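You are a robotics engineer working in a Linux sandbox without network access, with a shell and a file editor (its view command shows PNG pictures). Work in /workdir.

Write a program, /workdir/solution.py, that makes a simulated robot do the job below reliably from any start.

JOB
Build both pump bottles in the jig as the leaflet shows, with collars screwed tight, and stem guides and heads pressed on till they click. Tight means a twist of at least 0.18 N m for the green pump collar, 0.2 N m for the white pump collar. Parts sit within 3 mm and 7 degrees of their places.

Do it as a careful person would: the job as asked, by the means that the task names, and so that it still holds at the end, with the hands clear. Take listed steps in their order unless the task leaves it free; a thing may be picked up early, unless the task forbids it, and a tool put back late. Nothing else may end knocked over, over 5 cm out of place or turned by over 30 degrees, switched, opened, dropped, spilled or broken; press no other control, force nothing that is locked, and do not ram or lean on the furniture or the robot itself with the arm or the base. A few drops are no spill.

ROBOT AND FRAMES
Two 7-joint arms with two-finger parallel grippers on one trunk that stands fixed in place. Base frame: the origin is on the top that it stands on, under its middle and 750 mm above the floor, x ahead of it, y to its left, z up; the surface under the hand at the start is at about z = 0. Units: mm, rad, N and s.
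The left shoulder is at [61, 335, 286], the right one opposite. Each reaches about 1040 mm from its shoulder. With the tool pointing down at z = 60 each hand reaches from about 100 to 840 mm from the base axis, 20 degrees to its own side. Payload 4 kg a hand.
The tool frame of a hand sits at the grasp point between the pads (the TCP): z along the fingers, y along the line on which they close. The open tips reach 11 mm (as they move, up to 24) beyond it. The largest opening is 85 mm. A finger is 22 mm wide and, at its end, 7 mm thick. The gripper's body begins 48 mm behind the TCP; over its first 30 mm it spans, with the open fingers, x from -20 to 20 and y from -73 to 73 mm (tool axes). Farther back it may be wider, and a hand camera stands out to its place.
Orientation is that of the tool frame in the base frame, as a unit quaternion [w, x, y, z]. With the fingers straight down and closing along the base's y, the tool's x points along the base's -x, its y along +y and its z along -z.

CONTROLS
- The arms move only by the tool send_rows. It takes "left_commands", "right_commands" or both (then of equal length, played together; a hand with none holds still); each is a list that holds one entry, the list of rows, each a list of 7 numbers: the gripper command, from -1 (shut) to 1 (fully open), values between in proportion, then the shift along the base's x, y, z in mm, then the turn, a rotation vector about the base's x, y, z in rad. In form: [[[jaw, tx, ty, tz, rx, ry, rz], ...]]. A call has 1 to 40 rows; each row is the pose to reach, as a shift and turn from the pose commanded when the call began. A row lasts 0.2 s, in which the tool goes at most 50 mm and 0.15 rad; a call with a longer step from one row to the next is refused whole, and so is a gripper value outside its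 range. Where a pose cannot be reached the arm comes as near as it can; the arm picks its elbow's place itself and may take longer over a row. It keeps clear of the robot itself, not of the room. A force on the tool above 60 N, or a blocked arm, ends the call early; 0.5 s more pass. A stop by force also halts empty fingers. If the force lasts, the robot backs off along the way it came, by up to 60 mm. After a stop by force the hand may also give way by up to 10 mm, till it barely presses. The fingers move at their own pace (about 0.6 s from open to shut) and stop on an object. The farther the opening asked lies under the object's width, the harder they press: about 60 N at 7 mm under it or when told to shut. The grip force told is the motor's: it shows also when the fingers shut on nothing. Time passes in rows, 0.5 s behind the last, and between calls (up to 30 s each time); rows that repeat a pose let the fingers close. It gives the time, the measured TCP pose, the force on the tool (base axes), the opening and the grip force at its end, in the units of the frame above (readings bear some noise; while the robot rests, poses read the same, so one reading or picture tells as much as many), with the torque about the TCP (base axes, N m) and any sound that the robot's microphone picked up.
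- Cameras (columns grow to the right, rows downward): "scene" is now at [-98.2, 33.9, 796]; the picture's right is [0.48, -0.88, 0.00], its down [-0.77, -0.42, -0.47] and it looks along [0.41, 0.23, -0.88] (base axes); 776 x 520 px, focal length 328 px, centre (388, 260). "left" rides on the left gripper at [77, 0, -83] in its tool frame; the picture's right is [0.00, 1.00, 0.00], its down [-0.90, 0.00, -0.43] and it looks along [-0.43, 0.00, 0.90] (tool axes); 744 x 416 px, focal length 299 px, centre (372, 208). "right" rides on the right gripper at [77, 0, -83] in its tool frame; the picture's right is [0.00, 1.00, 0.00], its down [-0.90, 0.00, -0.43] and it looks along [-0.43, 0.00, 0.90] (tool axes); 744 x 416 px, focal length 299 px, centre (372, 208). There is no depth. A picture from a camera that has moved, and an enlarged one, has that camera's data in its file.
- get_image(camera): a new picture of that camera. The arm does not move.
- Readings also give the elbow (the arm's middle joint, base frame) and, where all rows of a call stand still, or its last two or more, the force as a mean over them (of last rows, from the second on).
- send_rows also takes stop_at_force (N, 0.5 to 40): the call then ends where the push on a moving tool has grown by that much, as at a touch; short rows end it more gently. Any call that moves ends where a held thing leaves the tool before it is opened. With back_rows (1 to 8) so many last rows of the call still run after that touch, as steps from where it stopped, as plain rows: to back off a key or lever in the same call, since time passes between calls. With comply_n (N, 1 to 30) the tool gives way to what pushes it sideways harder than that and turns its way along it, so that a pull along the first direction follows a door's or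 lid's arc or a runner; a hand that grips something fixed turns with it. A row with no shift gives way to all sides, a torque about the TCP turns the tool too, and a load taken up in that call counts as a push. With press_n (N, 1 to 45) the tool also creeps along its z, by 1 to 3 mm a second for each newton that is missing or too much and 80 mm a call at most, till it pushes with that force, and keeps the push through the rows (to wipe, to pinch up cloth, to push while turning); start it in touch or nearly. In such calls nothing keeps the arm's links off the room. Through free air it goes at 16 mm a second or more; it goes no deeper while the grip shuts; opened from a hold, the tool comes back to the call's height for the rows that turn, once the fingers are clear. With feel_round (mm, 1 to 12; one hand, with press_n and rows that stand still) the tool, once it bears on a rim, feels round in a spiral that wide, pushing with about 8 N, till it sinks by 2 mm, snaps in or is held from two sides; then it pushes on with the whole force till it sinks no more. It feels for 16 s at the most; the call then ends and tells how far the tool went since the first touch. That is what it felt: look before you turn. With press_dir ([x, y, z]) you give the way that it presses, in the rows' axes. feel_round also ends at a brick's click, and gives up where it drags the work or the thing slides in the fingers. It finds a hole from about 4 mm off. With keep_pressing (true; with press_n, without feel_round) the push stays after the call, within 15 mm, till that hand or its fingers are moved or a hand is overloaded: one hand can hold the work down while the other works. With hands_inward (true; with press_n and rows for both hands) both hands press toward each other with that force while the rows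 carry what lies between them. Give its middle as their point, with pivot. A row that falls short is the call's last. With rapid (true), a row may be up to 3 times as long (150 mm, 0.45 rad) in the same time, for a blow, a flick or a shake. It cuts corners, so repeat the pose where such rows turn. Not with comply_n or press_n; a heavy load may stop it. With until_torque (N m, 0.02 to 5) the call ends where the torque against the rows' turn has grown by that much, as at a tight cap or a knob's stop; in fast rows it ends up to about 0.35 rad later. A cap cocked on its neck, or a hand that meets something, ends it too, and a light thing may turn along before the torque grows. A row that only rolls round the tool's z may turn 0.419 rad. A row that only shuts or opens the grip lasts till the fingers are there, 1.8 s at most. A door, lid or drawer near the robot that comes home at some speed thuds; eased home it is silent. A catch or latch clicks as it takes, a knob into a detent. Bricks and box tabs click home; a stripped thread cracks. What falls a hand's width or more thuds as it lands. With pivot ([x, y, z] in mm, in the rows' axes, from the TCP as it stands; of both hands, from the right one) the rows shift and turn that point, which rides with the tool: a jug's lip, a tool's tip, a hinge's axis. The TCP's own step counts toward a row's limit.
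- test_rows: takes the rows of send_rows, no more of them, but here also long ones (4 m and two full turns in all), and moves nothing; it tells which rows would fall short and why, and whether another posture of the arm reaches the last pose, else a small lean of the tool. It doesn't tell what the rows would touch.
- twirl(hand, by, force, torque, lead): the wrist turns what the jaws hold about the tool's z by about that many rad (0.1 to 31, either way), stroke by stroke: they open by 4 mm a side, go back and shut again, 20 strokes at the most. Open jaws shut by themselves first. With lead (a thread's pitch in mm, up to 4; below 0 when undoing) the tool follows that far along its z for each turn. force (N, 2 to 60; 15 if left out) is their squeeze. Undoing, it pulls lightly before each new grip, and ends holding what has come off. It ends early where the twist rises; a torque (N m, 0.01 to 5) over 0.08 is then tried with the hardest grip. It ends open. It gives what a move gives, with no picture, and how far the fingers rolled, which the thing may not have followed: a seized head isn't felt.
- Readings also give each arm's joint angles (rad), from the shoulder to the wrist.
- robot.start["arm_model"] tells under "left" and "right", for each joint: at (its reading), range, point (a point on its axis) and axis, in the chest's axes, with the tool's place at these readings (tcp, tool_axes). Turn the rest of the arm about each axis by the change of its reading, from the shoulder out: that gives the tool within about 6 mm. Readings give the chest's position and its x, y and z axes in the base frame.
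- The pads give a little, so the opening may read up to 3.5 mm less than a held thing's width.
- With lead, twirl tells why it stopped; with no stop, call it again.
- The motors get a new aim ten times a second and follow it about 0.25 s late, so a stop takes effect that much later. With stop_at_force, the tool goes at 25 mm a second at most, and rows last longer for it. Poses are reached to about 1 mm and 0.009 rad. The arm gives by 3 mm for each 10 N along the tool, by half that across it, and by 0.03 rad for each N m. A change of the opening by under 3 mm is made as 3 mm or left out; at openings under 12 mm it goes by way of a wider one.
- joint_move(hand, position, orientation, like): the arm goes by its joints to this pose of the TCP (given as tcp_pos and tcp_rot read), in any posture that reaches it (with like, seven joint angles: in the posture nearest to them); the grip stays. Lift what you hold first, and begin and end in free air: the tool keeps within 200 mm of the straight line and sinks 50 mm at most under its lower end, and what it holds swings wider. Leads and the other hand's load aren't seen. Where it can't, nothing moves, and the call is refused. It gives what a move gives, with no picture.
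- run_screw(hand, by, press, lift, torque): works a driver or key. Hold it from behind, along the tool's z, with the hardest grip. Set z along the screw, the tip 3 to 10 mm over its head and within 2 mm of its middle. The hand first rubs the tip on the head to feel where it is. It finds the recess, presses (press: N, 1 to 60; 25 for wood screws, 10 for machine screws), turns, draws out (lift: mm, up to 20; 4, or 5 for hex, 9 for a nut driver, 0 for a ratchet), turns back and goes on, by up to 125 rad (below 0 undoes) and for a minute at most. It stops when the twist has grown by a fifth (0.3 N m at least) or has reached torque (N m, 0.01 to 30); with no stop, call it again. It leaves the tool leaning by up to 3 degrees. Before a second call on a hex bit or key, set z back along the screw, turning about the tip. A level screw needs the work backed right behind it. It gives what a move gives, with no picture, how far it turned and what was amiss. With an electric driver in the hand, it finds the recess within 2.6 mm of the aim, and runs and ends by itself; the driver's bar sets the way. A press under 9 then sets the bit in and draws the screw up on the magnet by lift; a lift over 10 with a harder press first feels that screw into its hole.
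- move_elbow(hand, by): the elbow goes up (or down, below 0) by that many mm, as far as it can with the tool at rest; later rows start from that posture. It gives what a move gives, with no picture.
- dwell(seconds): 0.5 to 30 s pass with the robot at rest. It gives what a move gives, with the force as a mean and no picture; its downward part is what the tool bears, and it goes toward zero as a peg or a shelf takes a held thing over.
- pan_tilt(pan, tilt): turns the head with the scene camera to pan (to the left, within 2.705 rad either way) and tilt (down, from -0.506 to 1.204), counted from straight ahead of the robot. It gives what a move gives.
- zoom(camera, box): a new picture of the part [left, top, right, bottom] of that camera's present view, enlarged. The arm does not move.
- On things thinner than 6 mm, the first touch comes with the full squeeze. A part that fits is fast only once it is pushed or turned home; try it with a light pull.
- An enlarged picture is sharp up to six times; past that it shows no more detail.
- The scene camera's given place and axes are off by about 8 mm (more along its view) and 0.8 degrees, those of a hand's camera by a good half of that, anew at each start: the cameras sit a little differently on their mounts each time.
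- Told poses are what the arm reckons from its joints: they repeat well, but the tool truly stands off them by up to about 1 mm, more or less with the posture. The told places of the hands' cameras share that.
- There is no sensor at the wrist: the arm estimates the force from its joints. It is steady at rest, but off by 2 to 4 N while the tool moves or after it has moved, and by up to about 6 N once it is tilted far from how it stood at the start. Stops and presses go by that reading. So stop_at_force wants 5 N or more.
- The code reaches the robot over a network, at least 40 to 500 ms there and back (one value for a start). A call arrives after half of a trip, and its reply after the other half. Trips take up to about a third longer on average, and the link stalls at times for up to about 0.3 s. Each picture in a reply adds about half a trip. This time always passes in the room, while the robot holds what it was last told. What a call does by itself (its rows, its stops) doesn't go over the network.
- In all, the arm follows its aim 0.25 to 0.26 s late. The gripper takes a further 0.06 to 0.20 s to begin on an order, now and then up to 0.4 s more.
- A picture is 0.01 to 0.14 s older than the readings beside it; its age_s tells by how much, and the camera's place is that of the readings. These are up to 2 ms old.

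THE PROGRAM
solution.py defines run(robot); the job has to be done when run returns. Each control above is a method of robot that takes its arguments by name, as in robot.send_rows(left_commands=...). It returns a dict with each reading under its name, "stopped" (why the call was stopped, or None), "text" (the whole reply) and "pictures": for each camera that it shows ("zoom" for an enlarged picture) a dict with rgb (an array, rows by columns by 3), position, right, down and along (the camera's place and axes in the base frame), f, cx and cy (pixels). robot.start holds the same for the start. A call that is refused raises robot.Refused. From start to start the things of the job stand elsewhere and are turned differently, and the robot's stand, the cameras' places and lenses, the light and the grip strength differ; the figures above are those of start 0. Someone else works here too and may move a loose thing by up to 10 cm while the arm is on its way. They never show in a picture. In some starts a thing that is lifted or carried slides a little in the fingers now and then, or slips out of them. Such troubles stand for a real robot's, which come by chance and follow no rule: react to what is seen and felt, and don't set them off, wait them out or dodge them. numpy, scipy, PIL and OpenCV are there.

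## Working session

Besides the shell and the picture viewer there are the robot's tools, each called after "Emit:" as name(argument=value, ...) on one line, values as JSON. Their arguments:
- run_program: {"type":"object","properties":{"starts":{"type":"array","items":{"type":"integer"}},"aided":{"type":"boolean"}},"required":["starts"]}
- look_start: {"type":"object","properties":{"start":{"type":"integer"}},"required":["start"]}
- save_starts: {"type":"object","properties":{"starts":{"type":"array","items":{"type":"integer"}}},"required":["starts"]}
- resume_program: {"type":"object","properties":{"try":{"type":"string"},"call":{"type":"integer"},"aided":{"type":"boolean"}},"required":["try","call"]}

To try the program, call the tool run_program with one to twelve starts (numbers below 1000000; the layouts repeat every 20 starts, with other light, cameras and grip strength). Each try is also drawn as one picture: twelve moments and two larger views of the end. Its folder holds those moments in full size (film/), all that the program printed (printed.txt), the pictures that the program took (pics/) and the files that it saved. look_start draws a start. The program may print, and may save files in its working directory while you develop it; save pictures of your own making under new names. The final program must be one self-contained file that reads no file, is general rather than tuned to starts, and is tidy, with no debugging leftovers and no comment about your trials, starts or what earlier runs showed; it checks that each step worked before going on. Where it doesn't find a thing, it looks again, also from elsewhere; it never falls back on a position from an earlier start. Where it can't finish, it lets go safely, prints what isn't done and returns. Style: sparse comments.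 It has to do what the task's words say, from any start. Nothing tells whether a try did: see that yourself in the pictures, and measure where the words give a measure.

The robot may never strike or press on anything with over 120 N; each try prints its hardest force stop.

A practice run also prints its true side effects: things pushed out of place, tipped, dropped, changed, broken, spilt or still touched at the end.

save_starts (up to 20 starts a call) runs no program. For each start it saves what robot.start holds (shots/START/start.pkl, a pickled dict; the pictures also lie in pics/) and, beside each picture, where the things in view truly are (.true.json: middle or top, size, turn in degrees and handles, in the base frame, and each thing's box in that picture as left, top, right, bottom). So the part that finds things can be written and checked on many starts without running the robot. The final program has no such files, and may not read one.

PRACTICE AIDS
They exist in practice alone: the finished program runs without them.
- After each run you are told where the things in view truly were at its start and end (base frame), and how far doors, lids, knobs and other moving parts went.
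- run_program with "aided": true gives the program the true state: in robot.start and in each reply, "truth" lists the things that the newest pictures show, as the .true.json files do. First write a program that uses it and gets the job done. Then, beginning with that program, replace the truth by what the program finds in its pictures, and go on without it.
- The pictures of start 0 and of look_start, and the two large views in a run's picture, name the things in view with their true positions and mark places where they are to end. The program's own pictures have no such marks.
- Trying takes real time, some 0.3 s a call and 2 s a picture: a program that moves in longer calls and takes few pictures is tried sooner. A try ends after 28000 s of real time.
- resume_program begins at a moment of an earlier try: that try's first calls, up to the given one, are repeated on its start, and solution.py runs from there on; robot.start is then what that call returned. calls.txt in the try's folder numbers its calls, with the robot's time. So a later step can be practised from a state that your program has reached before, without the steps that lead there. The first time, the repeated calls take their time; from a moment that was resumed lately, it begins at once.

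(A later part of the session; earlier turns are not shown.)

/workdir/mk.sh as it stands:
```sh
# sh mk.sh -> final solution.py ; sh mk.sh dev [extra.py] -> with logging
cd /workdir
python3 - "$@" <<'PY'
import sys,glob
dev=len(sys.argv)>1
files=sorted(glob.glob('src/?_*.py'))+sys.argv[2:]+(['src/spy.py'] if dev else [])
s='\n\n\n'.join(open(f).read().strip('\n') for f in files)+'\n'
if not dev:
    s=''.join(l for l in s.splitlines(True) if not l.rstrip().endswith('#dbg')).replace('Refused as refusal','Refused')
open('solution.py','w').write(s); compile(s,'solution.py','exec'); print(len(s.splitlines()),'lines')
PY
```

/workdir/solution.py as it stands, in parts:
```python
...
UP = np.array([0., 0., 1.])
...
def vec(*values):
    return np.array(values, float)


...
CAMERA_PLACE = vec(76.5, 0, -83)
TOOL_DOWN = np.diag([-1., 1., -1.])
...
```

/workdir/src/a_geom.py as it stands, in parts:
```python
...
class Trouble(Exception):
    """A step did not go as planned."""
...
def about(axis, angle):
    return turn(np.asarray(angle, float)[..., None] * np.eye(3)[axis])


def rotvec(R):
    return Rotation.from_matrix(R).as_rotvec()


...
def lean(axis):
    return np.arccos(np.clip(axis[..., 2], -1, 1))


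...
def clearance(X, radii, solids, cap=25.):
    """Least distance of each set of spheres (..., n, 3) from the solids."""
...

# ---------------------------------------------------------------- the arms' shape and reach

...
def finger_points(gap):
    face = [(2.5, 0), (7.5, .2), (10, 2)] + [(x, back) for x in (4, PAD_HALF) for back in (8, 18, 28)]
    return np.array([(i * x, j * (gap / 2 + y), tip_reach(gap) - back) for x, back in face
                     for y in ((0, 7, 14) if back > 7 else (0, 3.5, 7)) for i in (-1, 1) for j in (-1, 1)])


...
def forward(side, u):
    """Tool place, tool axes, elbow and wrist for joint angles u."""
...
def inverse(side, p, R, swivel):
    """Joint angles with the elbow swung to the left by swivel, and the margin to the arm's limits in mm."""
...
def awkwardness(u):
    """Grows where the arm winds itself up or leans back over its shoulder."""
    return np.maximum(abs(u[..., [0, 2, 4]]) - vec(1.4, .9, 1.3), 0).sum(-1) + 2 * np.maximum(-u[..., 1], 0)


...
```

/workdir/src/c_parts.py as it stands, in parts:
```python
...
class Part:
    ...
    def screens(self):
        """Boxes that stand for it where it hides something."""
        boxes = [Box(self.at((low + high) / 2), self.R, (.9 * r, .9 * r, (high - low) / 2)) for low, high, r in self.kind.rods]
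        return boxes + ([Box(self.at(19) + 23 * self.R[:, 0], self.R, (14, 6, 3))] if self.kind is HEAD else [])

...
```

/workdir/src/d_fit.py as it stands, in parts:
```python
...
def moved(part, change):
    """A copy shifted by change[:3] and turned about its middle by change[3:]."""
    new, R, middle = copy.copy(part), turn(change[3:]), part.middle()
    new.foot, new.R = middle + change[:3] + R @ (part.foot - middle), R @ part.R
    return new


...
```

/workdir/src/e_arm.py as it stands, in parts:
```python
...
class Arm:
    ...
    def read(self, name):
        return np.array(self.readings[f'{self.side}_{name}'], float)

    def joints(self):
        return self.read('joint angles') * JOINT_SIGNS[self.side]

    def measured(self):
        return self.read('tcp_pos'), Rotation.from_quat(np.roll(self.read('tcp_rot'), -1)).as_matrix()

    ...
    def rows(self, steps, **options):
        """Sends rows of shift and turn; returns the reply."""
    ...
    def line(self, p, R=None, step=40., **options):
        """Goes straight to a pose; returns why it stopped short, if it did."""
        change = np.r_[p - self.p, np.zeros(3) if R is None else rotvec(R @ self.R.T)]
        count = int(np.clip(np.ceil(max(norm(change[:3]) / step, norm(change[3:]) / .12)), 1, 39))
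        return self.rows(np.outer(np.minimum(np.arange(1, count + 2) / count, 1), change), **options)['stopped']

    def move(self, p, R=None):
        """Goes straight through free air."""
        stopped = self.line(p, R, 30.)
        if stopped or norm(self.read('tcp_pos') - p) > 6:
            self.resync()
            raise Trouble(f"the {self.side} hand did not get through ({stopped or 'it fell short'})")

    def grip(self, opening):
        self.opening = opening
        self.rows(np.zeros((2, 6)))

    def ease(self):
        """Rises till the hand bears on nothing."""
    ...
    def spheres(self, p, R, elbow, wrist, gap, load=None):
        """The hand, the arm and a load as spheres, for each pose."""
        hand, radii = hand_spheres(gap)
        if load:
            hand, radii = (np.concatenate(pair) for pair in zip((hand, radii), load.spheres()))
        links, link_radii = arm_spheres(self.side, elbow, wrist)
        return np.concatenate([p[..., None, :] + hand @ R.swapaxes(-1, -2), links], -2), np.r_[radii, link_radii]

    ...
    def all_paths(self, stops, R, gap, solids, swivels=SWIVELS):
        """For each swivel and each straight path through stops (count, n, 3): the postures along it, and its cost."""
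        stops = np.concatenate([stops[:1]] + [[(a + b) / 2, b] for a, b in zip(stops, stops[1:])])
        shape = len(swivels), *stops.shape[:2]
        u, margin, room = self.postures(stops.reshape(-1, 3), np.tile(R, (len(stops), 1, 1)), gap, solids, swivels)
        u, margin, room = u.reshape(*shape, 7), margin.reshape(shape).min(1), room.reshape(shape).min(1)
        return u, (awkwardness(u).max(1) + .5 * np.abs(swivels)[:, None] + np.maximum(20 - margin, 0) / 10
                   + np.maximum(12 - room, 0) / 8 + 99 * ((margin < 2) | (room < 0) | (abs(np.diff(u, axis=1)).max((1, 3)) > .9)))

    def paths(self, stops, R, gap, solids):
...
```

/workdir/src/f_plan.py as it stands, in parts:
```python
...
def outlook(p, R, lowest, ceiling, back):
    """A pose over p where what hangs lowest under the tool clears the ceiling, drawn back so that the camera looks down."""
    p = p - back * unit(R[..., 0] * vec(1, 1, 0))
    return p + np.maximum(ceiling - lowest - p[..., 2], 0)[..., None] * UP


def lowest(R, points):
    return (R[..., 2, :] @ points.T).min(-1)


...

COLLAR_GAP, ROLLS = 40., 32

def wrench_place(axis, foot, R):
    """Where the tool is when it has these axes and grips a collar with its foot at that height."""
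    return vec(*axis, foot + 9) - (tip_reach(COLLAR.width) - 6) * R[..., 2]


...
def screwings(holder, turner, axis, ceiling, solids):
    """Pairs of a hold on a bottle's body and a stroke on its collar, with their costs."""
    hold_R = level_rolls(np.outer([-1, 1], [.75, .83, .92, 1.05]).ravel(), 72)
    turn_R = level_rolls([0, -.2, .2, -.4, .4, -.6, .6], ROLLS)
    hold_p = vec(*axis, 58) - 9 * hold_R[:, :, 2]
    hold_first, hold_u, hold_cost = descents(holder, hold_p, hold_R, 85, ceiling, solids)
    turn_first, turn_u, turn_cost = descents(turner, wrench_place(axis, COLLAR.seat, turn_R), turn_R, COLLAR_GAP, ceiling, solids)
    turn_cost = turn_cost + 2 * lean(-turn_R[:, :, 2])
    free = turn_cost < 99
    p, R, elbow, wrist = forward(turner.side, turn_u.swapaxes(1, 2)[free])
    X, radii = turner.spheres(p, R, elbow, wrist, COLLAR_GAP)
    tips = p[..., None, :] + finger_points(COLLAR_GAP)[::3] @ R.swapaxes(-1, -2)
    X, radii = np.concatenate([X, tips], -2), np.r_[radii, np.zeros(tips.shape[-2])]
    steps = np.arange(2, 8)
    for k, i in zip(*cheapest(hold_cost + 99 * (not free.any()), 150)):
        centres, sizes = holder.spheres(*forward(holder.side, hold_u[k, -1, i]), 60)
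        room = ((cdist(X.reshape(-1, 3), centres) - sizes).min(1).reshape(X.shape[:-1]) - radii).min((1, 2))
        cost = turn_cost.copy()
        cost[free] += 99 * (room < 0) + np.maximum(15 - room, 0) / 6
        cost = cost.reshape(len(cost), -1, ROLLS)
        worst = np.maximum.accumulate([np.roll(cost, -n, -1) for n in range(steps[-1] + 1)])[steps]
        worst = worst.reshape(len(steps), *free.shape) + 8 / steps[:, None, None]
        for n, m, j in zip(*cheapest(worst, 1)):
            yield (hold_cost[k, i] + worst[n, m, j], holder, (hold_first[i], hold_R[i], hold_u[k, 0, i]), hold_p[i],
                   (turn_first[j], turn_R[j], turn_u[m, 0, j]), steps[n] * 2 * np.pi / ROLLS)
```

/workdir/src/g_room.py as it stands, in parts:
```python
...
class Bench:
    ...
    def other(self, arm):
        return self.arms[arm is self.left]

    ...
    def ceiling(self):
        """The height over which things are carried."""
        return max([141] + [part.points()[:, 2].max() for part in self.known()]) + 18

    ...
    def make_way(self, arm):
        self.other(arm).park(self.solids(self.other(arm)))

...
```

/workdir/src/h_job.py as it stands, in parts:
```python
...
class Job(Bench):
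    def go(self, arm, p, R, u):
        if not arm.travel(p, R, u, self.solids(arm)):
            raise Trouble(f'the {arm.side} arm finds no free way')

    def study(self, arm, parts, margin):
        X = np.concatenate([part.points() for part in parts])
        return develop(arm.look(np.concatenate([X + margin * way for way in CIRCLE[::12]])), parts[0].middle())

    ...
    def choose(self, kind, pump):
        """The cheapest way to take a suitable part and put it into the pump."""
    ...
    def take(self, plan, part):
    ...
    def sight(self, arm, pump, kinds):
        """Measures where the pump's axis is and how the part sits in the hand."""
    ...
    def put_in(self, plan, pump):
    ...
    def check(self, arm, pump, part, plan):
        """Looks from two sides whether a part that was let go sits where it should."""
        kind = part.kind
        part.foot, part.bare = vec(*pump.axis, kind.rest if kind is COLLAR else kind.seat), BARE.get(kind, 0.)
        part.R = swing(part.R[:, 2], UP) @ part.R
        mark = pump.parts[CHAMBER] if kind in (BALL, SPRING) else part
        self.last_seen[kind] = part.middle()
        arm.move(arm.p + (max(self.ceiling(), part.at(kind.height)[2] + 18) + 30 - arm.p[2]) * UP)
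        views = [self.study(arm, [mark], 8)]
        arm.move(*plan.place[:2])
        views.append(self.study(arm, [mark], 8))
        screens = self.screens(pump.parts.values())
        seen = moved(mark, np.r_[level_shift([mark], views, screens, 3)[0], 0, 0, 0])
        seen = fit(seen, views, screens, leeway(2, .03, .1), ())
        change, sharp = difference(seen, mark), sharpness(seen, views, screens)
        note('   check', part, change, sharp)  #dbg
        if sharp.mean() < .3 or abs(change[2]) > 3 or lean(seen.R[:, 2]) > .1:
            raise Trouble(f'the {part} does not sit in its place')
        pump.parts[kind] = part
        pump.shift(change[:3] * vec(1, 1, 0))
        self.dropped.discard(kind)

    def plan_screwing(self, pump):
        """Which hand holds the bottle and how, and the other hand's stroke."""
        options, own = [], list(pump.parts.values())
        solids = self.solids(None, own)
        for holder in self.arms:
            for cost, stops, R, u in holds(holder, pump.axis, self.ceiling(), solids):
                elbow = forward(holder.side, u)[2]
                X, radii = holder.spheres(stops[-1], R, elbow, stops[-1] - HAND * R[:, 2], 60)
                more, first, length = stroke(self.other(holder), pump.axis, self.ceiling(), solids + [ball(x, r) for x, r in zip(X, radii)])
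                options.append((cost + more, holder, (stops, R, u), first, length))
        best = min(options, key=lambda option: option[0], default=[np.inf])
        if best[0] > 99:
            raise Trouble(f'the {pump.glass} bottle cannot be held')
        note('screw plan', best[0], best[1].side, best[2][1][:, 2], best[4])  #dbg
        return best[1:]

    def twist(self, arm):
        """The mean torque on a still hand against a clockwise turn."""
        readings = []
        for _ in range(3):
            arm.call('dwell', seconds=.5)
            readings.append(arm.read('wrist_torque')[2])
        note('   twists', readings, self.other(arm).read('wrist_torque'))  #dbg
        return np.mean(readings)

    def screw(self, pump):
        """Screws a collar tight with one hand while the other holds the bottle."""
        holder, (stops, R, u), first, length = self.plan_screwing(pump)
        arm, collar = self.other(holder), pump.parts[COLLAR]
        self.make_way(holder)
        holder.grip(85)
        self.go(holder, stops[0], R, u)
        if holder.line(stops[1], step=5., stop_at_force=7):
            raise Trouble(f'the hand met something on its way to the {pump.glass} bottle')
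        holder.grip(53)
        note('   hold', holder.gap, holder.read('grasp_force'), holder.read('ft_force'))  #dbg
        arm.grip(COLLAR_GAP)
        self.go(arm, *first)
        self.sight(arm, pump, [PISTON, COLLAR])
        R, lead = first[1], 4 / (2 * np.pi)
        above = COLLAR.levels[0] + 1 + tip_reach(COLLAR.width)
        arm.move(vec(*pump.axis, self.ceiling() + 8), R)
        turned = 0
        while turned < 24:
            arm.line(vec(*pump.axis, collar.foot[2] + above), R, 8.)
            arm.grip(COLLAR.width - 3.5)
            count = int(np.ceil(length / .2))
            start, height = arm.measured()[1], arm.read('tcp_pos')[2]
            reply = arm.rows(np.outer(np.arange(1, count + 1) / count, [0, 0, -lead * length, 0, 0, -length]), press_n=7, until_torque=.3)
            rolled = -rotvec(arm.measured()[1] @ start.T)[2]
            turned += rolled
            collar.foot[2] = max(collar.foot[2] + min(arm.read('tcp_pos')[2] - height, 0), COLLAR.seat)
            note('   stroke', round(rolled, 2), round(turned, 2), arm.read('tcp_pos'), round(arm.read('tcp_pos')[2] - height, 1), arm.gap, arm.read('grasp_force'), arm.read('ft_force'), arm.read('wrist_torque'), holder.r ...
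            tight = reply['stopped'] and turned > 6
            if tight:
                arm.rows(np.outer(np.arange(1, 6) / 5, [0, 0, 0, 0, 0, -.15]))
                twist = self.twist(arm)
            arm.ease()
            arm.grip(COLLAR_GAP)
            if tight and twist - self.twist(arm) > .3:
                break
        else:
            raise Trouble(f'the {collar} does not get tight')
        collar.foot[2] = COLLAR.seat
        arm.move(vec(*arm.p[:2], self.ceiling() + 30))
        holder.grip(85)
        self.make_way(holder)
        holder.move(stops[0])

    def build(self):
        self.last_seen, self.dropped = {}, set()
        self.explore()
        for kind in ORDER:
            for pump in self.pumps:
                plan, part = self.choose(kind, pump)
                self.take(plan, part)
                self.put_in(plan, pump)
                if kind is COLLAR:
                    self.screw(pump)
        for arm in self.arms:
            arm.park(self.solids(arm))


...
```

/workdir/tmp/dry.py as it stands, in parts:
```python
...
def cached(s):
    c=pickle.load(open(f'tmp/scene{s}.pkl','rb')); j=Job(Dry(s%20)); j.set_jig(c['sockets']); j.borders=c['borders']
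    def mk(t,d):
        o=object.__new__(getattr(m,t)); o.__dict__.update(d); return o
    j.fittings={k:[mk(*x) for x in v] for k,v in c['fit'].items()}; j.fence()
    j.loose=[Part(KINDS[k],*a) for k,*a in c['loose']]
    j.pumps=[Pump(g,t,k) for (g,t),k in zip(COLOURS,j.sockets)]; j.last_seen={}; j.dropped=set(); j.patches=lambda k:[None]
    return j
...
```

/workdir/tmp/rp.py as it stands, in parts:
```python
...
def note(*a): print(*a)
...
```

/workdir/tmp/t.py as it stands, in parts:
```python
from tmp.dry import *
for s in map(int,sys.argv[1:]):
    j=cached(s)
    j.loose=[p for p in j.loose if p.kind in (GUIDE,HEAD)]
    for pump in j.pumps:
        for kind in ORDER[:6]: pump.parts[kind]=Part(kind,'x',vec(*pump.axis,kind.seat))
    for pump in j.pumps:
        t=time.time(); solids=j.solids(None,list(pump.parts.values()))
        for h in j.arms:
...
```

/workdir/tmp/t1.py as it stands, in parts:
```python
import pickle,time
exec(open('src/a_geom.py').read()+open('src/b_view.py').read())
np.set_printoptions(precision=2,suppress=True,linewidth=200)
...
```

```bash
cd /workdir && cat > tmp/t2.py <<'PY'
from tmp.dry import *
for s in map(int,sys.argv[1:]):
    j=cached(s); pump=j.pumps[0]; axis=pump.axis; h=j.left
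    j.loose=[]
    for az in (55,65,70,75,80,90,100,110):
      for sl in (.75,.83,.92,1.05):
        R=about(2,np.radians(az))@about(1,sl)@TOOL_DOWN@about(2,np.pi)
        p=vec(*axis,58)-9*R[:,2]; o=[]
        for sw in (-.6,-.3,0):
          w=[]
          for P in (p,outlook(p,R,lowest(R,finger_points(85)),180,0)):
            u,mg=inverse('left',P,R,sw); X,r=h.spheres(*forward('left',u),85)
            w+=[(mg,'m')]+[(clearance(X,r,v),k[:6]+str(np.argmin([clearance(X[i:i+1],r[i],v) for i in range(len(X))]))) for k,v in [*j.fittings.items(),('fix',j.fixed)]]
          o.append('%.0f %s'%min(w))
        print(az,sl,R[2,0].round(1),o)
PY
python3 -m tmp.t2 132; grep -n -i -A0 "chamber\|rack\|board" tmp/all.txt | sed -n 1,3p | cut -c1-300
```

```text
55 0.75 -0.7 ['-28 rack13', '-28 rack13', '-28 rack13']
55 0.83 -0.7 ['-28 rack13', '-28 rack13', '-28 rack13']
55 0.92 -0.8 ['-14 rack13', '-14 rack13', '-14 rack13']
55 1.05 -0.9 ['-23 rack1', '-23 rack1', '-23 rack1']
65 0.75 -0.7 ['-15 rack13', '-15 rack13', '-15 rack13']
65 0.83 -0.7 ['-17 rack13', '-17 rack13', '-17 rack13']
65 0.92 -0.8 ['-10 rack13', '-10 rack13', '-12 wall22']
65 1.05 -0.9 ['-10 rack5', '-10 rack5', '-38 wall22']
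70 0.75 -0.7 ['-5 fix14', '-5 fix14', '-5 fix14']
70 0.83 -0.7 ['-5 rack13', '-5 rack13', '-7 wall22']
70 0.92 -0.8 ['-2 fix14', '-2 fix14', '-28 wall22']
70 1.05 -0.9 ['-14 wall8', '-14 wall8', '-55 wall22']
75 0.75 -0.7 ['-10 fix14', '-10 fix14', '-10 fix14']
75 0.83 -0.7 ['-8 fix14', '-8 fix14', '-22 wall22']
75 0.92 -0.8 ['-7 fix14', '-7 fix14', '-44 wall22']
75 1.05 -0.9 ['-21 wall8', '-21 wall8', '-72 wall22']
80 0.75 -0.7 ['-14 fix14', '-14 fix14', '-14 wall22']
80 0.83 -0.7 ['-13 fix14', '-13 fix14', '-36 wall22']
80 0.92 -0.8 ['-12 fix14', '-12 fix14', '-59 wall22']
80 1.05 -0.9 ['-26 wall8', '-33 wall22', '-89 wall22']
90 0.75 -0.7 ['-27 m', '-27 m', '-41 wall22']
90 0.83 -0.7 ['-21 fix14', '-21 fix14', '-64 wall22']
90 0.92 -0.8 ['-21 fix14', '-43 wall22', '-88 wall22']
90 1.05 -0.9 ['-30 wall8', '-75 wall22', '-119 wall22']
100 0.75 -0.7 ['-48 m', '-48 m', '-69 wall22']
100 0.83 -0.7 ['-33 m', '-58 wall22', '-92 wall22']
100 0.92 -0.8 ['-51 wall22', '-84 wall22', '-115 wall22']
100 1.05 -0.9 ['-81 wall22', '-115 wall22', '-145 wall22']
110 0.75 -0.7 ['-69 m', '-76 wall22', '-97 wall22']
110 0.83 -0.7 ['-81 wall22', '-99 wall22', '-118 wall22']
110 0.92 -0.8 ['-104 wall22', '-123 wall22', '-139 wall22']
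110 1.05 -0.9 ['-131 wall22', '-151 wall22', '-165 wall22']
9:   pump chamber [323, 415, 78] 0.0 0
10:   pump chamber [323, 485, 78] 0.0 0
--
```

```bash
cd /workdir && ls shots/12/pics shots/12; ls runs | tail -12
```

```text
shots/12:
pics
start.pkl

shots/12/pics:
000_left.json
000_left.png
000_left.true.json
000_right.json
000_right.png
000_right.true.json
000_scene.json
000_scene.png
000_scene.true.json
022_start10
022_start5
023_start100
023_start105
023_start106
023_start111
023_start117
023_start121
023_start128
023_start132
023_start143
023_start150
```

```bash
cd /workdir && python3 - <<'PY'
s=open('src/e_arm.py').read()
s=s.replace('''        return u, (awkwardness(u).max(1) + .5 * np.abs(swivels)[:, None] + np.maximum(20 - margin, 0) / 10
                   + np.maximum(12 - room, 0) / 8 + 99 * ((margin < 2) | (room < 0) | (abs(np.diff(u, axis=1)).max((1, 3)) > .9)))
''','''        return u, (awkwardness(u).max(1) + .5 * np.abs(swivels)[:, None] + np.maximum(20 - margin, 0) / 10 + tightness(room)
                   + 99 * ((margin < 2) | (abs(np.diff(u, axis=1)).max((1, 3)) > .9)))
''')
open('src/e_arm.py','w').write(s)
s=open('src/a_geom.py').read()
s=s.replace('''# ---------------------------------------------------------------- the arms' shape''','''def tightness(room):
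    """The cost of passing so near to something; the margins may be used up where there is no other way."""
    return np.maximum(14 - room, 0) / 8 + np.maximum(-room, 0) + 99 * (room < -5)


# ---------------------------------------------------------------- the arms' shape''')
open('src/a_geom.py','w').write(s)
s=open('src/f_plan.py').read()
s=s.replace("cost[free] += 99 * (room < 0) + np.maximum(15 - room, 0) / 6","cost[free] += 1.3 * tightness(room)")
open('src/f_plan.py','w').write(s)
PY
python3 -m tmp.t 100 121 143 > tmp/o1.txt 2>&1 & python3 -m tmp.t 150 132 > tmp/o2.txt 2>&1; wait; cat tmp/o1.txt tmp/o2.txt | grep blue.\\[
```

```text
100 blue [177. 297.] left 15 6.4 hold [0.37 0.79 0.5 ] cam -0.9 [ 0.4  0.6  0.5  2.3 -0.4  1.5  0.2] turn [ 0.22 -0.32  0.92] [ 1.2  0.7  0.   1.3  0.4  1.  -1.1] len 0.6 3s
121 blue [277. 297.] left 96 2.5 hold [0.34 0.72 0.61] cam -0.8 [ 0.5  0.5  0.   2.1 -0.5  1.4 -0.3] turn [ 0.   -0.2   0.98] [ 1.2  0.8  0.   1.   0.1  1.1 -0.4] len 0.8 4s
143 blue [228. 347.] left 61 3.7 hold [0.19 0.71 0.67] cam -0.7 [ 0.8  0.4  0.   2.2 -0.4  1.3 -0.3] turn [ 0.04 -0.19  0.98] [ 1.3  0.9  0.   0.8  0.1  1.3 -0.5] len 1.0 2s
150 blue [278. 347.] left 84 3.0 hold [0.34 0.72 0.61] cam -0.8 [ 0.6  0.6  0.   2.  -0.4  1.5 -0.3] turn [ 0.   -0.2   0.98] [ 1.2  0.9  0.   0.7  0.1  1.3 -0.4] len 0.8 3s
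132 blue [178. 297.] left 9 8.0 hold [0.27 0.75 0.61] cam -0.8 [ 0.3  0.5  0.6  2.3 -0.4  1.4  0.1] turn [ 0.22 -0.32  0.92] [ 1.2  0.7  0.   1.3  0.4  1.  -1.1] len 0.8 2s
```

```bash
cd /workdir && python3 - <<'PY'
s=open('src/h_job.py').read()
old=s[s.index("    def plan_screwing("):s.index("    def twist(")]
s=s.replace(old,'')
old=s[s.index("    def screw(self"):s.index("    def build(")]
new='''    def screw(self, pump):
        """Screws a collar tight with one hand while the other holds the bottle."""
        solids = self.solids(None, pump.parts.values())
        options = [option for arm in self.arms for option in screwings(arm, self.other(arm), pump.axis, self.ceiling(), solids)]
        if not options:
            raise Trouble(f'the {pump.glass} bottle cannot be held')
        cost, holder, over, hold, first, length = min(options, key=lambda option: option[0])
        note('screw plan', round(cost, 1), holder.side, -over[1][:, 2], over[2], -first[1][:, 2], first[2], length)  #dbg
        arm, collar = self.other(holder), pump.parts[COLLAR]
        self.make_way(holder)
        holder.grip(85)
        self.go(holder, *over)
        if holder.line(hold, step=5., stop_at_force=7):
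            raise Trouble(f'the hand met something on its way to the {pump.glass} bottle')
        holder.grip(53)
        note('   hold', holder.gap, holder.read('grasp_force'), holder.read('ft_force'), holder.read('tcp_pos') - hold, holder.joints())  #dbg
        arm.grip(COLLAR_GAP)
        self.go(arm, *first)
        self.sight(arm, pump, [PISTON, COLLAR])
        rolls = np.linspace(0, length, int(length / .13) + 2)
        R, turned = about(2, -rolls) @ first[1], 0
        arm.move(vec(*wrench_place(pump.axis, 0, R[0])[:2], arm.p[2]))
        while turned < 24:
            path = wrench_place(pump.axis, collar.foot[2], R) - np.outer(rolls, PITCH / (2 * np.pi) * UP)
            arm.line(path[0], R[0], 8.)
            arm.grip(COLLAR.width - 3.5)
            height, start = arm.read('tcp_pos')[2], arm.measured()[1]
            note('   gripped', arm.read('tcp_pos') - path[0], arm.read('ft_force'), arm.read('wrist_torque'), arm.joints())  #dbg
            reply = arm.rows(np.c_[path - path[0], -np.outer(rolls, UP)][1:], press_n=7, press_dir=[0, 0, -1], until_torque=.3)
            rolled = -rotvec(arm.measured()[1] @ start.T)[2]
            turned += rolled
            collar.foot[2] = max(collar.foot[2] + min(arm.read('tcp_pos')[2] - height, 0), COLLAR.seat)
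            note('   stroke', round(rolled, 2), round(turned, 2), arm.read('tcp_pos'), round(arm.read('tcp_pos')[2] - height, 1), arm.gap, arm.read('grasp_force'), arm.read('ft_force'), arm.read('wrist_torque'), holder.read('wrist_torque'), reply['stopped'])  #dbg
            tight = reply['stopped'] and turned > 6
            if tight:
                arm.rows(np.outer(np.arange(1, 6) / 5, [0, 0, 0, 0, 0, -.15]))
                twist = self.twist(arm)
            arm.ease()
            arm.grip(COLLAR_GAP)
            if tight and twist - self.twist(arm) > .3:
                break
        else:
            note('NOT TIGHT')  #dbg
        collar.foot[2] = COLLAR.seat
        arm.line(path[0], R[0], 8.)
        arm.move(*first[:2])
        holder.grip(85)
        self.make_way(holder)
        holder.move(over[0])

'''
s=s.replace(old,new)
old=s[s.index("        views = [self.study(arm, [mark], 8)]\n        arm.move(*plan.place[:2])"):s.index("        screens = self.screens(pump.parts.values())\n        seen = moved(mark")]
new='''        views = [self.study(arm, [mark], 8)]
        arm.move(*plan.place[:2])
        views.append(self.study(arm, [mark], 8))
        if kind in (CHAMBER, BALL, SPRING):  #dbg
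            arm.line(vec(*(pump.axis - (arm.R @ CAMERA_PLACE)[:2]), arm.p[2]))  #dbg
            note('   bore', arm.p, self.study(arm, [mark], 8).index)  #dbg
'''
s=s.replace(old,new)
s=s.replace('''        if sharp.mean() < .3 or abs(change[2]) > 3 or lean(seen.R[:, 2]) > .1:
            raise Trouble(f'the {part} does not sit in its place')
''','''        if sharp.mean() < .3 or abs(change[2]) > 3 or lean(seen.R[:, 2]) > .1:
            note('CHECK FAILED')  #dbg
            change = 0 * change  #dbg
''')
s=s.replace('''                plan, part = self.choose(kind, pump)
                self.take(plan, part)
                self.put_in(plan, pump)
''','''                for _ in range(3):
                    try:
                        plan, part = self.choose(kind, pump)
                        self.take(plan, part)
                        break
                    except Trouble as trouble:
                        note('TROUBLE', trouble)  #dbg
                        if any(arm.held for arm in self.arms) or 'reached' in str(trouble): raise  #dbg
                        plan.arm.line(vec(*plan.arm.p[:2], max(plan.arm.p[2], self.ceiling() + 30)))  #dbg
                self.put_in(plan, pump)
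''')
open('src/h_job.py','w').write(s)
s=open('src/f_plan.py').read()
s=s.replace("COLLAR_GAP, ROLLS = 40., 32","COLLAR_GAP, PITCH, ROLLS = 40., 4., 32")
open('src/f_plan.py','w').write(s)
PY
sh mk.sh dev
```

```text
1660 lines
```

Emit:
run_program(starts=[19,15,9,100,121,106], aided=true)

```text
start 19: the program ran to its end; ended at 1245 s after 638 calls; force stops 0; side effects: none; picture: runs/024_start19/film.png
truly, at the start (base frame, mm): empty blue bottle middle [238.0, 424.0, 67.0], turned -7.0 degrees; pump chamber middle [390.0, 478.0, 78.0], turned -7.0 degrees; valve ball middle [252.0, 85.0, 17.0], turned 0.0 degrees; pump spring middle [325.0, -14.0, 15.0], turned 59.0 degrees; pump piston middle [337.0, 127.0, 27.0], turned 39.0 degrees; empty brown bottle middle [234.0, 508.0, 67.0], turned -25.0 degrees; pump chamber middle [382.0, 408.0, 78.0], turned -7.0 degrees; valve ball middle [252.0, 25.0, 17.0], turned 0.0 degrees; pump spring middle [279.0, 69.0, 21.0], turned -128.0 degrees; pump piston middle [322.0, 58.0, 33.0], turned 148.0 degrees; green pump collar middle [372.0, 25.0, 15.0], turned 0.0 degrees; green stem guide middle [412.0, 85.0, 12.0], turned 0.0 degrees; green spout head middle [452.0, 37.0, 23.0], turned -90.0 degrees; white pump collar middle [372.0, 85.0, 15.0], turned 0.0 degrees; white stem guide middle [448.0, -23.0, 6.0], turned 114.0 degrees; white spout head middle [452.0, 97.0, 23.0], turned -90.0 degrees
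truly, at the end (base frame, mm): empty blue bottle middle [278.0, 297.0, 69.0], turned -44.0 degrees; pump chamber middle [278.0, 203.0, 79.0], turned -20.0 degrees; pump piston middle [277.0, 297.0, 140.0], turned 101.0 degrees; empty brown bottle middle [278.0, 203.0, 69.0], turned -88.0 degrees; pump chamber middle [277.0, 297.0, 79.0], turned -14.0 degrees; green pump collar middle [278.0, 297.0, 124.0], turned -145.0 degrees; green stem guide middle [277.0, 297.0, 140.0], turned 67.0 degrees; green spout head middle [277.0, 309.0, 170.0], turned -90.0 degrees; white pump collar middle [278.0, 203.0, 124.0], turned 173.0 degrees; white stem guide middle [278.0, 203.0, 140.0], turned 151.0 degrees; white spout head middle [277.0, 215.0, 171.0], turned -85.0 degrees
[630 1233s]    press 38 [  2.09  -0.08 159.16] [-0.4  0.1 36.1]
[638 1241s]    check white head [ 1.18 -1.73 -0.99 -0.02 -0.02 -0.02] [0.51 0.41]
[639 1245s] cpu 91

start 15: the program ran to its end; ended at 286 s after 136 calls; force stops 0; side effects: green pump chamber is still touched; picture: runs/024_start15/film.png
truly, at the start (base frame, mm): empty blue bottle middle [232.0, 415.0, 67.0], turned 94.0 degrees; pump chamber middle [356.0, 480.0, 78.0], turned -9.0 degrees; valve ball middle [252.0, 85.0, 17.0], turned 0.0 degrees; pump spring middle [236.0, 112.0, 21.0], turned 115.0 degrees; pump piston middle [302.0, -27.0, 27.0], turned 10.0 degrees; empty brown bottle middle [251.0, 510.0, 67.0], turned 78.0 degrees; pump chamber middle [345.0, 410.0, 78.0], turned -9.0 degrees; valve ball middle [252.0, 25.0, 17.0], turned 0.0 degrees; pump spring middle [322.0, 7.0, 21.0], turned -160.0 degrees; pump piston middle [375.0, 16.0, 33.0], turned 161.0 degrees; green pump collar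 middle [447.0, -22.0, 9.0], turned 155.0 degrees; green stem guide middle [412.0, 85.0, 12.0], turned 0.0 degrees; green spout head middle [452.0, 37.0, 23.0], turned -90.0 degrees; white pump collar middle [230.0, -19.0, 9.0], turned 53.0 degrees; white stem guide middle [420.0, 128.0, 10.0], turned -116.0 degrees; white spout head middle [332.0, 114.0, 17.0], turned -112.0 degrees
truly, at the end (base frame, mm): empty blue bottle middle [278.0, 297.0, 69.0], turned 52.0 degrees; pump chamber middle [277.0, 299.0, 123.0], turned -47.0 degrees; valve ball middle [252.0, 85.0, 17.0], turned 0.0 degrees; pump spring middle [236.0, 112.0, 21.0], turned 115.0 degrees; pump piston middle [302.0, -27.0, 27.0], turned 10.0 degrees; empty brown bottle middle [277.0, 203.0, 69.0], turned 45.0 degrees; pump chamber middle [345.0, 410.0, 78.0], turned -9.0 degrees; valve ball middle [252.0, 25.0, 17.0], turned 0.0 degrees; pump spring middle [322.0, 7.0, 21.0], turned -160.0 degrees; pump piston middle [375.0, 16.0, 33.0], turned 161.0 degrees; green pump collar middle [447.0, -22.0, 9.0], turned 155.0 degrees; green stem guide middle [412.0, 85.0, 12.0], turned 0.0 degrees; green spout head middle [452.0, 37.0, 23.0], turned -90.0 degrees; white pump collar middle [230.0, -19.0, 9.0], turned 53.0 degrees; white stem guide middle [420.0, 128.0, 10.0], turned -116.0 degrees; white spout head middle [332.0, 114.0, 17.0], turned -112.0 degrees
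    raise Trouble(f'the {arm.held} does not go in')
<run_path>.Trouble: the chamber does not go in
[137 286s] cpu 25

start 9: the program ran to its end; ended at 1530 s after 679 calls; force stops 0; side effects: green pump guide is still touched; picture: runs/024_start9/film.png
truly, at the start (base frame, mm): empty blue bottle middle [247.0, 389.0, 67.0], turned 93.0 degrees; pump chamber middle [429.0, 489.0, 78.0], turned 1.0 degrees; valve ball middle [252.0, 85.0, 17.0], turned 0.0 degrees; pump spring middle [413.0, 74.0, 21.0], turned -19.0 degrees; pump piston middle [360.0, 127.0, 27.0], turned -153.0 degrees; empty brown bottle middle [279.0, 469.0, 67.0], turned -12.0 degrees; pump chamber middle [430.0, 419.0, 78.0], turned 1.0 degrees; valve ball middle [252.0, 25.0, 17.0], turned 0.0 degrees; pump spring middle [231.0, 59.0, 21.0], turned -47.0 degrees; pump piston middle [273.0, -13.0, 27.0], turned 150.0 degrees; green pump collar middle [372.0, 25.0, 15.0], turned 0.0 degrees; green stem guide middle [294.0, 126.0, 11.0], turned 167.0 degrees; green spout head middle [311.0, 36.0, 17.0], turned -1.0 degrees; white pump collar middle [372.0, 85.0, 15.0], turned 0.0 degrees; white stem guide middle [351.0, -26.0, 6.0], turned -101.0 degrees; white spout head middle [452.0, 97.0, 23.0], turned -90.0 degrees
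truly, at the end (base frame, mm): empty blue bottle middle [277.0, 298.0, 69.0], turned 79.0 degrees; pump chamber middle [278.0, 203.0, 79.0], turned -37.0 degrees; valve ball middle [278.0, 203.0, 89.0], turned 13.0 degrees; pump spring middle [279.0, 203.0, 104.0], turned -27.0 degrees; pump piston middle [277.0, 298.0, 141.0], turned -141.0 degrees; empty brown bottle middle [278.0, 203.0, 69.0], turned -44.0 degrees; pump chamber middle [277.0, 298.0, 79.0], turned -21.0 degrees; pump piston middle [278.0, 203.0, 140.0], turned -176.0 degrees; green pump collar middle [277.0, 298.0, 124.0], turned -165.0 degrees; green stem guide middle [280.0, 302.0, 175.0], turned 145.0 degrees; green spout head middle [317.0, 39.0, 17.0], turned -2.0 degrees; white pump collar middle [278.0, 203.0, 124.0], turned -177.0 degrees; white stem guide middle [351.0, -26.0, 6.0], turned -101.0 degrees; white spout head middle [458.0, 100.0, 22.0], turned -92.0 degrees; pump jig middle [278.0, 250.0, 16.0], turned -90.0 degrees; chamber board middle [355.0, 453.0, 64.0], turned -89.0 degrees
    raise Trouble(f'the {arm.held} does not go in')
<run_path>.Trouble: the green guide does not go in
[680 1530s] cpu 135

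start 100: the program ran to its end; ended at 172 s after 69 calls; force stops 0; side effects: white pump bottle is still touched; picture: runs/024_start100/film.png
truly, at the start (base frame, mm): empty blue bottle middle [312.0, 334.0, 61.0], turned 77.0 degrees; pump chamber middle [323.0, 485.0, 78.0], turned 0.0 degrees; pump spring middle [273.0, 36.0, 21.0], turned 19.0 degrees; pump piston middle [216.0, 50.0, 33.0], turned 152.0 degrees; pump chamber middle [323.0, 415.0, 78.0], turned 0.0 degrees; pump piston middle [131.0, 119.0, 33.0], turned -24.0 degrees; green pump collar middle [312.0, -25.0, 9.0], turned 109.0 degrees; green stem guide middle [306.0, 98.0, 12.0], turned 3.0 degrees; green spout head middle [348.0, 52.0, 23.0], turned -87.0 degrees; white pump collar middle [266.0, 96.0, 15.0], turned 3.0 degrees; white stem guide middle [215.0, 110.0, 12.0], turned 175.0 degrees; white spout head middle [345.0, 112.0, 23.0], turned -87.0 degrees; pump leaflet middle [504.0, 186.0, 133.0], turned -87.0 degrees; green pump head middle [667.0, 449.0, 160.0], slid to -0.0 (shut 0.0, open 11.0); green pump swivel middle [667.0, 446.0, 136.0], turned to 0.0 degrees (shut 0.0, open 90.0); dust cap middle [644.0, 531.0, 108.0], turned -106.0 degrees
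truly, at the end (base frame, mm): empty blue bottle middle [177.0, 297.0, 69.0], turned 89.0 degrees; pump chamber middle [323.0, 485.0, 78.0], turned 0.0 degrees; pump spring middle [273.0, 36.0, 21.0], turned 19.0 degrees; pump piston middle [216.0, 50.0, 33.0], turned 152.0 degrees; empty brown bottle middle [152.0, 505.0, 101.0], turned 115.0 degrees; pump chamber middle [323.0, 415.0, 78.0], turned 0.0 degrees; pump piston middle [131.0, 119.0, 33.0], turned -24.0 degrees; green pump collar middle [312.0, -25.0, 9.0], turned 109.0 degrees; green stem guide middle [306.0, 98.0, 12.0], turned 3.0 degrees; green spout head middle [348.0, 52.0, 23.0], turned -87.0 degrees; white pump collar middle [266.0, 96.0, 15.0], turned 3.0 degrees; white stem guide middle [215.0, 110.0, 12.0], turned 175.0 degrees; white spout head middle [345.0, 112.0, 23.0], turned -87.0 degrees; chamber board middle [248.0, 450.0, 64.0], turned -90.0 degrees; pump jig middle [178.0, 250.0, 16.0], turned -90.0 degrees
truly, parts that move: green pump head slides from 0 (shut) to 11 (open) mm: -0 at the start, -0 to -0 on the way, -0 at the end; green pump swivel turns from 0 (shut) to 90 (open) degrees: 0 at the start, 0 to 0 on the way, 0 at the end; black spray button slides from 0 (shut) to 6 (open) mm: -0 at the start, -0 to -0 on the way, -0 at the end; pink spray button slides from 0 (shut) to 6 (open) mm: -0 at the start, -0 to -0 on the way, -0 at the end
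    raise Trouble(f"the {self.side} hand did not get through ({stopped or 'it fell short'})")
<run_path>.Trouble: the right hand did not get through (it fell short)
[70 172s] cpu 23

start 121: the program ran to its end; ended at 429 s after 239 calls; force stops 0; side effects: none; picture: runs/024_start121/film.png
truly, at the start (base frame, mm): empty blue bottle middle [323.0, 394.0, 67.0], turned -155.0 degrees; pump chamber middle [438.0, 467.0, 78.0], turned -3.0 degrees; valve ball middle [240.0, 88.0, 17.0], turned -1.0 degrees; pump spring middle [280.0, 28.0, 21.0], turned -1.0 degrees; pump piston middle [363.0, 4.0, 33.0], turned 42.0 degrees; empty brown bottle middle [354.0, 500.0, 67.0], turned 81.0 degrees; pump chamber middle [435.0, 397.0, 78.0], turned -3.0 degrees; valve ball middle [240.0, 28.0, 17.0], turned -1.0 degrees; pump spring middle [320.0, -15.0, 7.0], turned 179.0 degrees; pump piston middle [346.0, 48.0, 33.0], turned -108.0 degrees; green pump collar middle [260.0, -10.0, 13.0], turned -82.0 degrees; green stem guide middle [255.0, 122.0, 12.0], turned 11.0 degrees; green spout head middle [433.0, -32.0, 11.0], turned 42.0 degrees; white pump collar middle [360.0, 87.0, 15.0], turned -1.0 degrees; white stem guide middle [400.0, 27.0, 12.0], turned -1.0 degrees; white spout head middle [429.0, 115.0, 17.0], turned -167.0 degrees
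truly, at the end (base frame, mm): empty blue bottle middle [278.0, 297.0, 69.0], turned -158.0 degrees; pump chamber middle [278.0, 297.0, 80.0], turned -22.0 degrees; pump piston middle [362.0, 4.0, 33.0], turned 41.0 degrees; empty brown bottle middle [278.0, 204.0, 69.0], turned 46.0 degrees; pump chamber middle [278.0, 204.0, 80.0], turned -28.0 degrees; pump spring middle [320.0, -15.0, 7.0], turned 179.0 degrees; pump piston middle [346.0, 48.0, 33.0], turned -108.0 degrees; green pump collar middle [260.0, -10.0, 13.0], turned -82.0 degrees; green stem guide middle [255.0, 122.0, 12.0], turned 11.0 degrees; green spout head middle [433.0, -32.0, 11.0], turned 42.0 degrees; white pump collar middle [360.0, 87.0, 15.0], turned -1.0 degrees; white stem guide middle [400.0, 27.0, 12.0], turned -1.0 degrees; white spout head middle [430.0, 115.0, 17.0], turned -167.0 degrees; pump parts board middle [340.0, 62.0, 10.0], turned -91.0 degrees; dust cap middle [395.0, -248.0, 112.0], turned 40.0 degrees; black spray button middle [395.0, -248.0, 113.0], slid to -0.0 (shut 0.0, open 6.0)
truly, parts that move: black spray button slides from 0 (shut) to 6 (open) mm: -0 at the start, -0 to -0 on the way, -0 at the end
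                          ^^^^^^^^^^^^^^^^^^
AttributeError: 'NoneType' object has no attribute 'kind'
[240 429s] cpu 48

start 106: the program ran to its end; ended at 429 s after 221 calls; force stops 0; side effects: none; picture: runs/024_start106/film.png
truly, at the start (base frame, mm): empty blue bottle middle [221.0, 449.0, 65.0], turned -163.0 degrees; pump chamber middle [423.0, 485.0, 78.0], turned 0.0 degrees; valve ball middle [252.0, 85.0, 17.0], turned 0.0 degrees; pump spring middle [440.0, -21.0, 7.0], turned 179.0 degrees; pump piston middle [280.0, 144.0, 21.0], turned -73.0 degrees; empty brown bottle middle [328.0, 487.0, 67.0], turned 0.0 degrees; pump chamber middle [423.0, 415.0, 78.0], turned 0.0 degrees; valve ball middle [252.0, 25.0, 17.0], turned 0.0 degrees; pump spring middle [232.0, 59.0, 21.0], turned 165.0 degrees; pump piston middle [308.0, 27.0, 33.0], turned -21.0 degrees; green pump collar middle [361.0, -8.0, 14.0], turned 43.0 degrees; green stem guide middle [412.0, 85.0, 12.0], turned 0.0 degrees; green spout head middle [452.0, 37.0, 23.0], turned -90.0 degrees; white pump collar middle [372.0, 85.0, 15.0], turned 0.0 degrees; white stem guide middle [412.0, 25.0, 12.0], turned 0.0 degrees; white spout head middle [452.0, 97.0, 23.0], turned -90.0 degrees
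truly, at the end (base frame, mm): empty blue bottle middle [278.0, 298.0, 69.0], turned -165.0 degrees; pump chamber middle [278.0, 202.0, 80.0], turned -126.0 degrees; pump spring middle [437.0, -23.0, 7.0], turned -177.0 degrees; pump piston middle [280.0, 144.0, 21.0], turned -72.0 degrees; empty brown bottle middle [278.0, 202.0, 69.0], turned -124.0 degrees; pump chamber middle [277.0, 297.0, 80.0], turned -21.0 degrees; pump piston middle [308.0, 27.0, 33.0], turned -21.0 degrees; green pump collar middle [361.0, -8.0, 14.0], turned 43.0 degrees; green stem guide middle [412.0, 85.0, 12.0], turned 0.0 degrees; green spout head middle [452.0, 37.0, 23.0], turned -90.0 degrees; white pump collar middle [372.0, 85.0, 15.0], turned 0.0 degrees; white stem guide middle [412.0, 25.0, 12.0], turned 0.0 degrees; white spout head middle [452.0, 97.0, 23.0], turned -90.0 degrees; pump parts board middle [352.0, 60.0, 10.0], turned -90.0 degrees; spray bottle middle [395.0, -248.0, 48.0], turned 40.0 degrees; sprayer middle [395.0, -248.0, 56.0], turned 40.0 degrees
    raise Trouble(f'the {self.held} is not between the fingers')
<run_path>.Trouble: the spring is not between the fingers
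[222 429s] cpu 46
```

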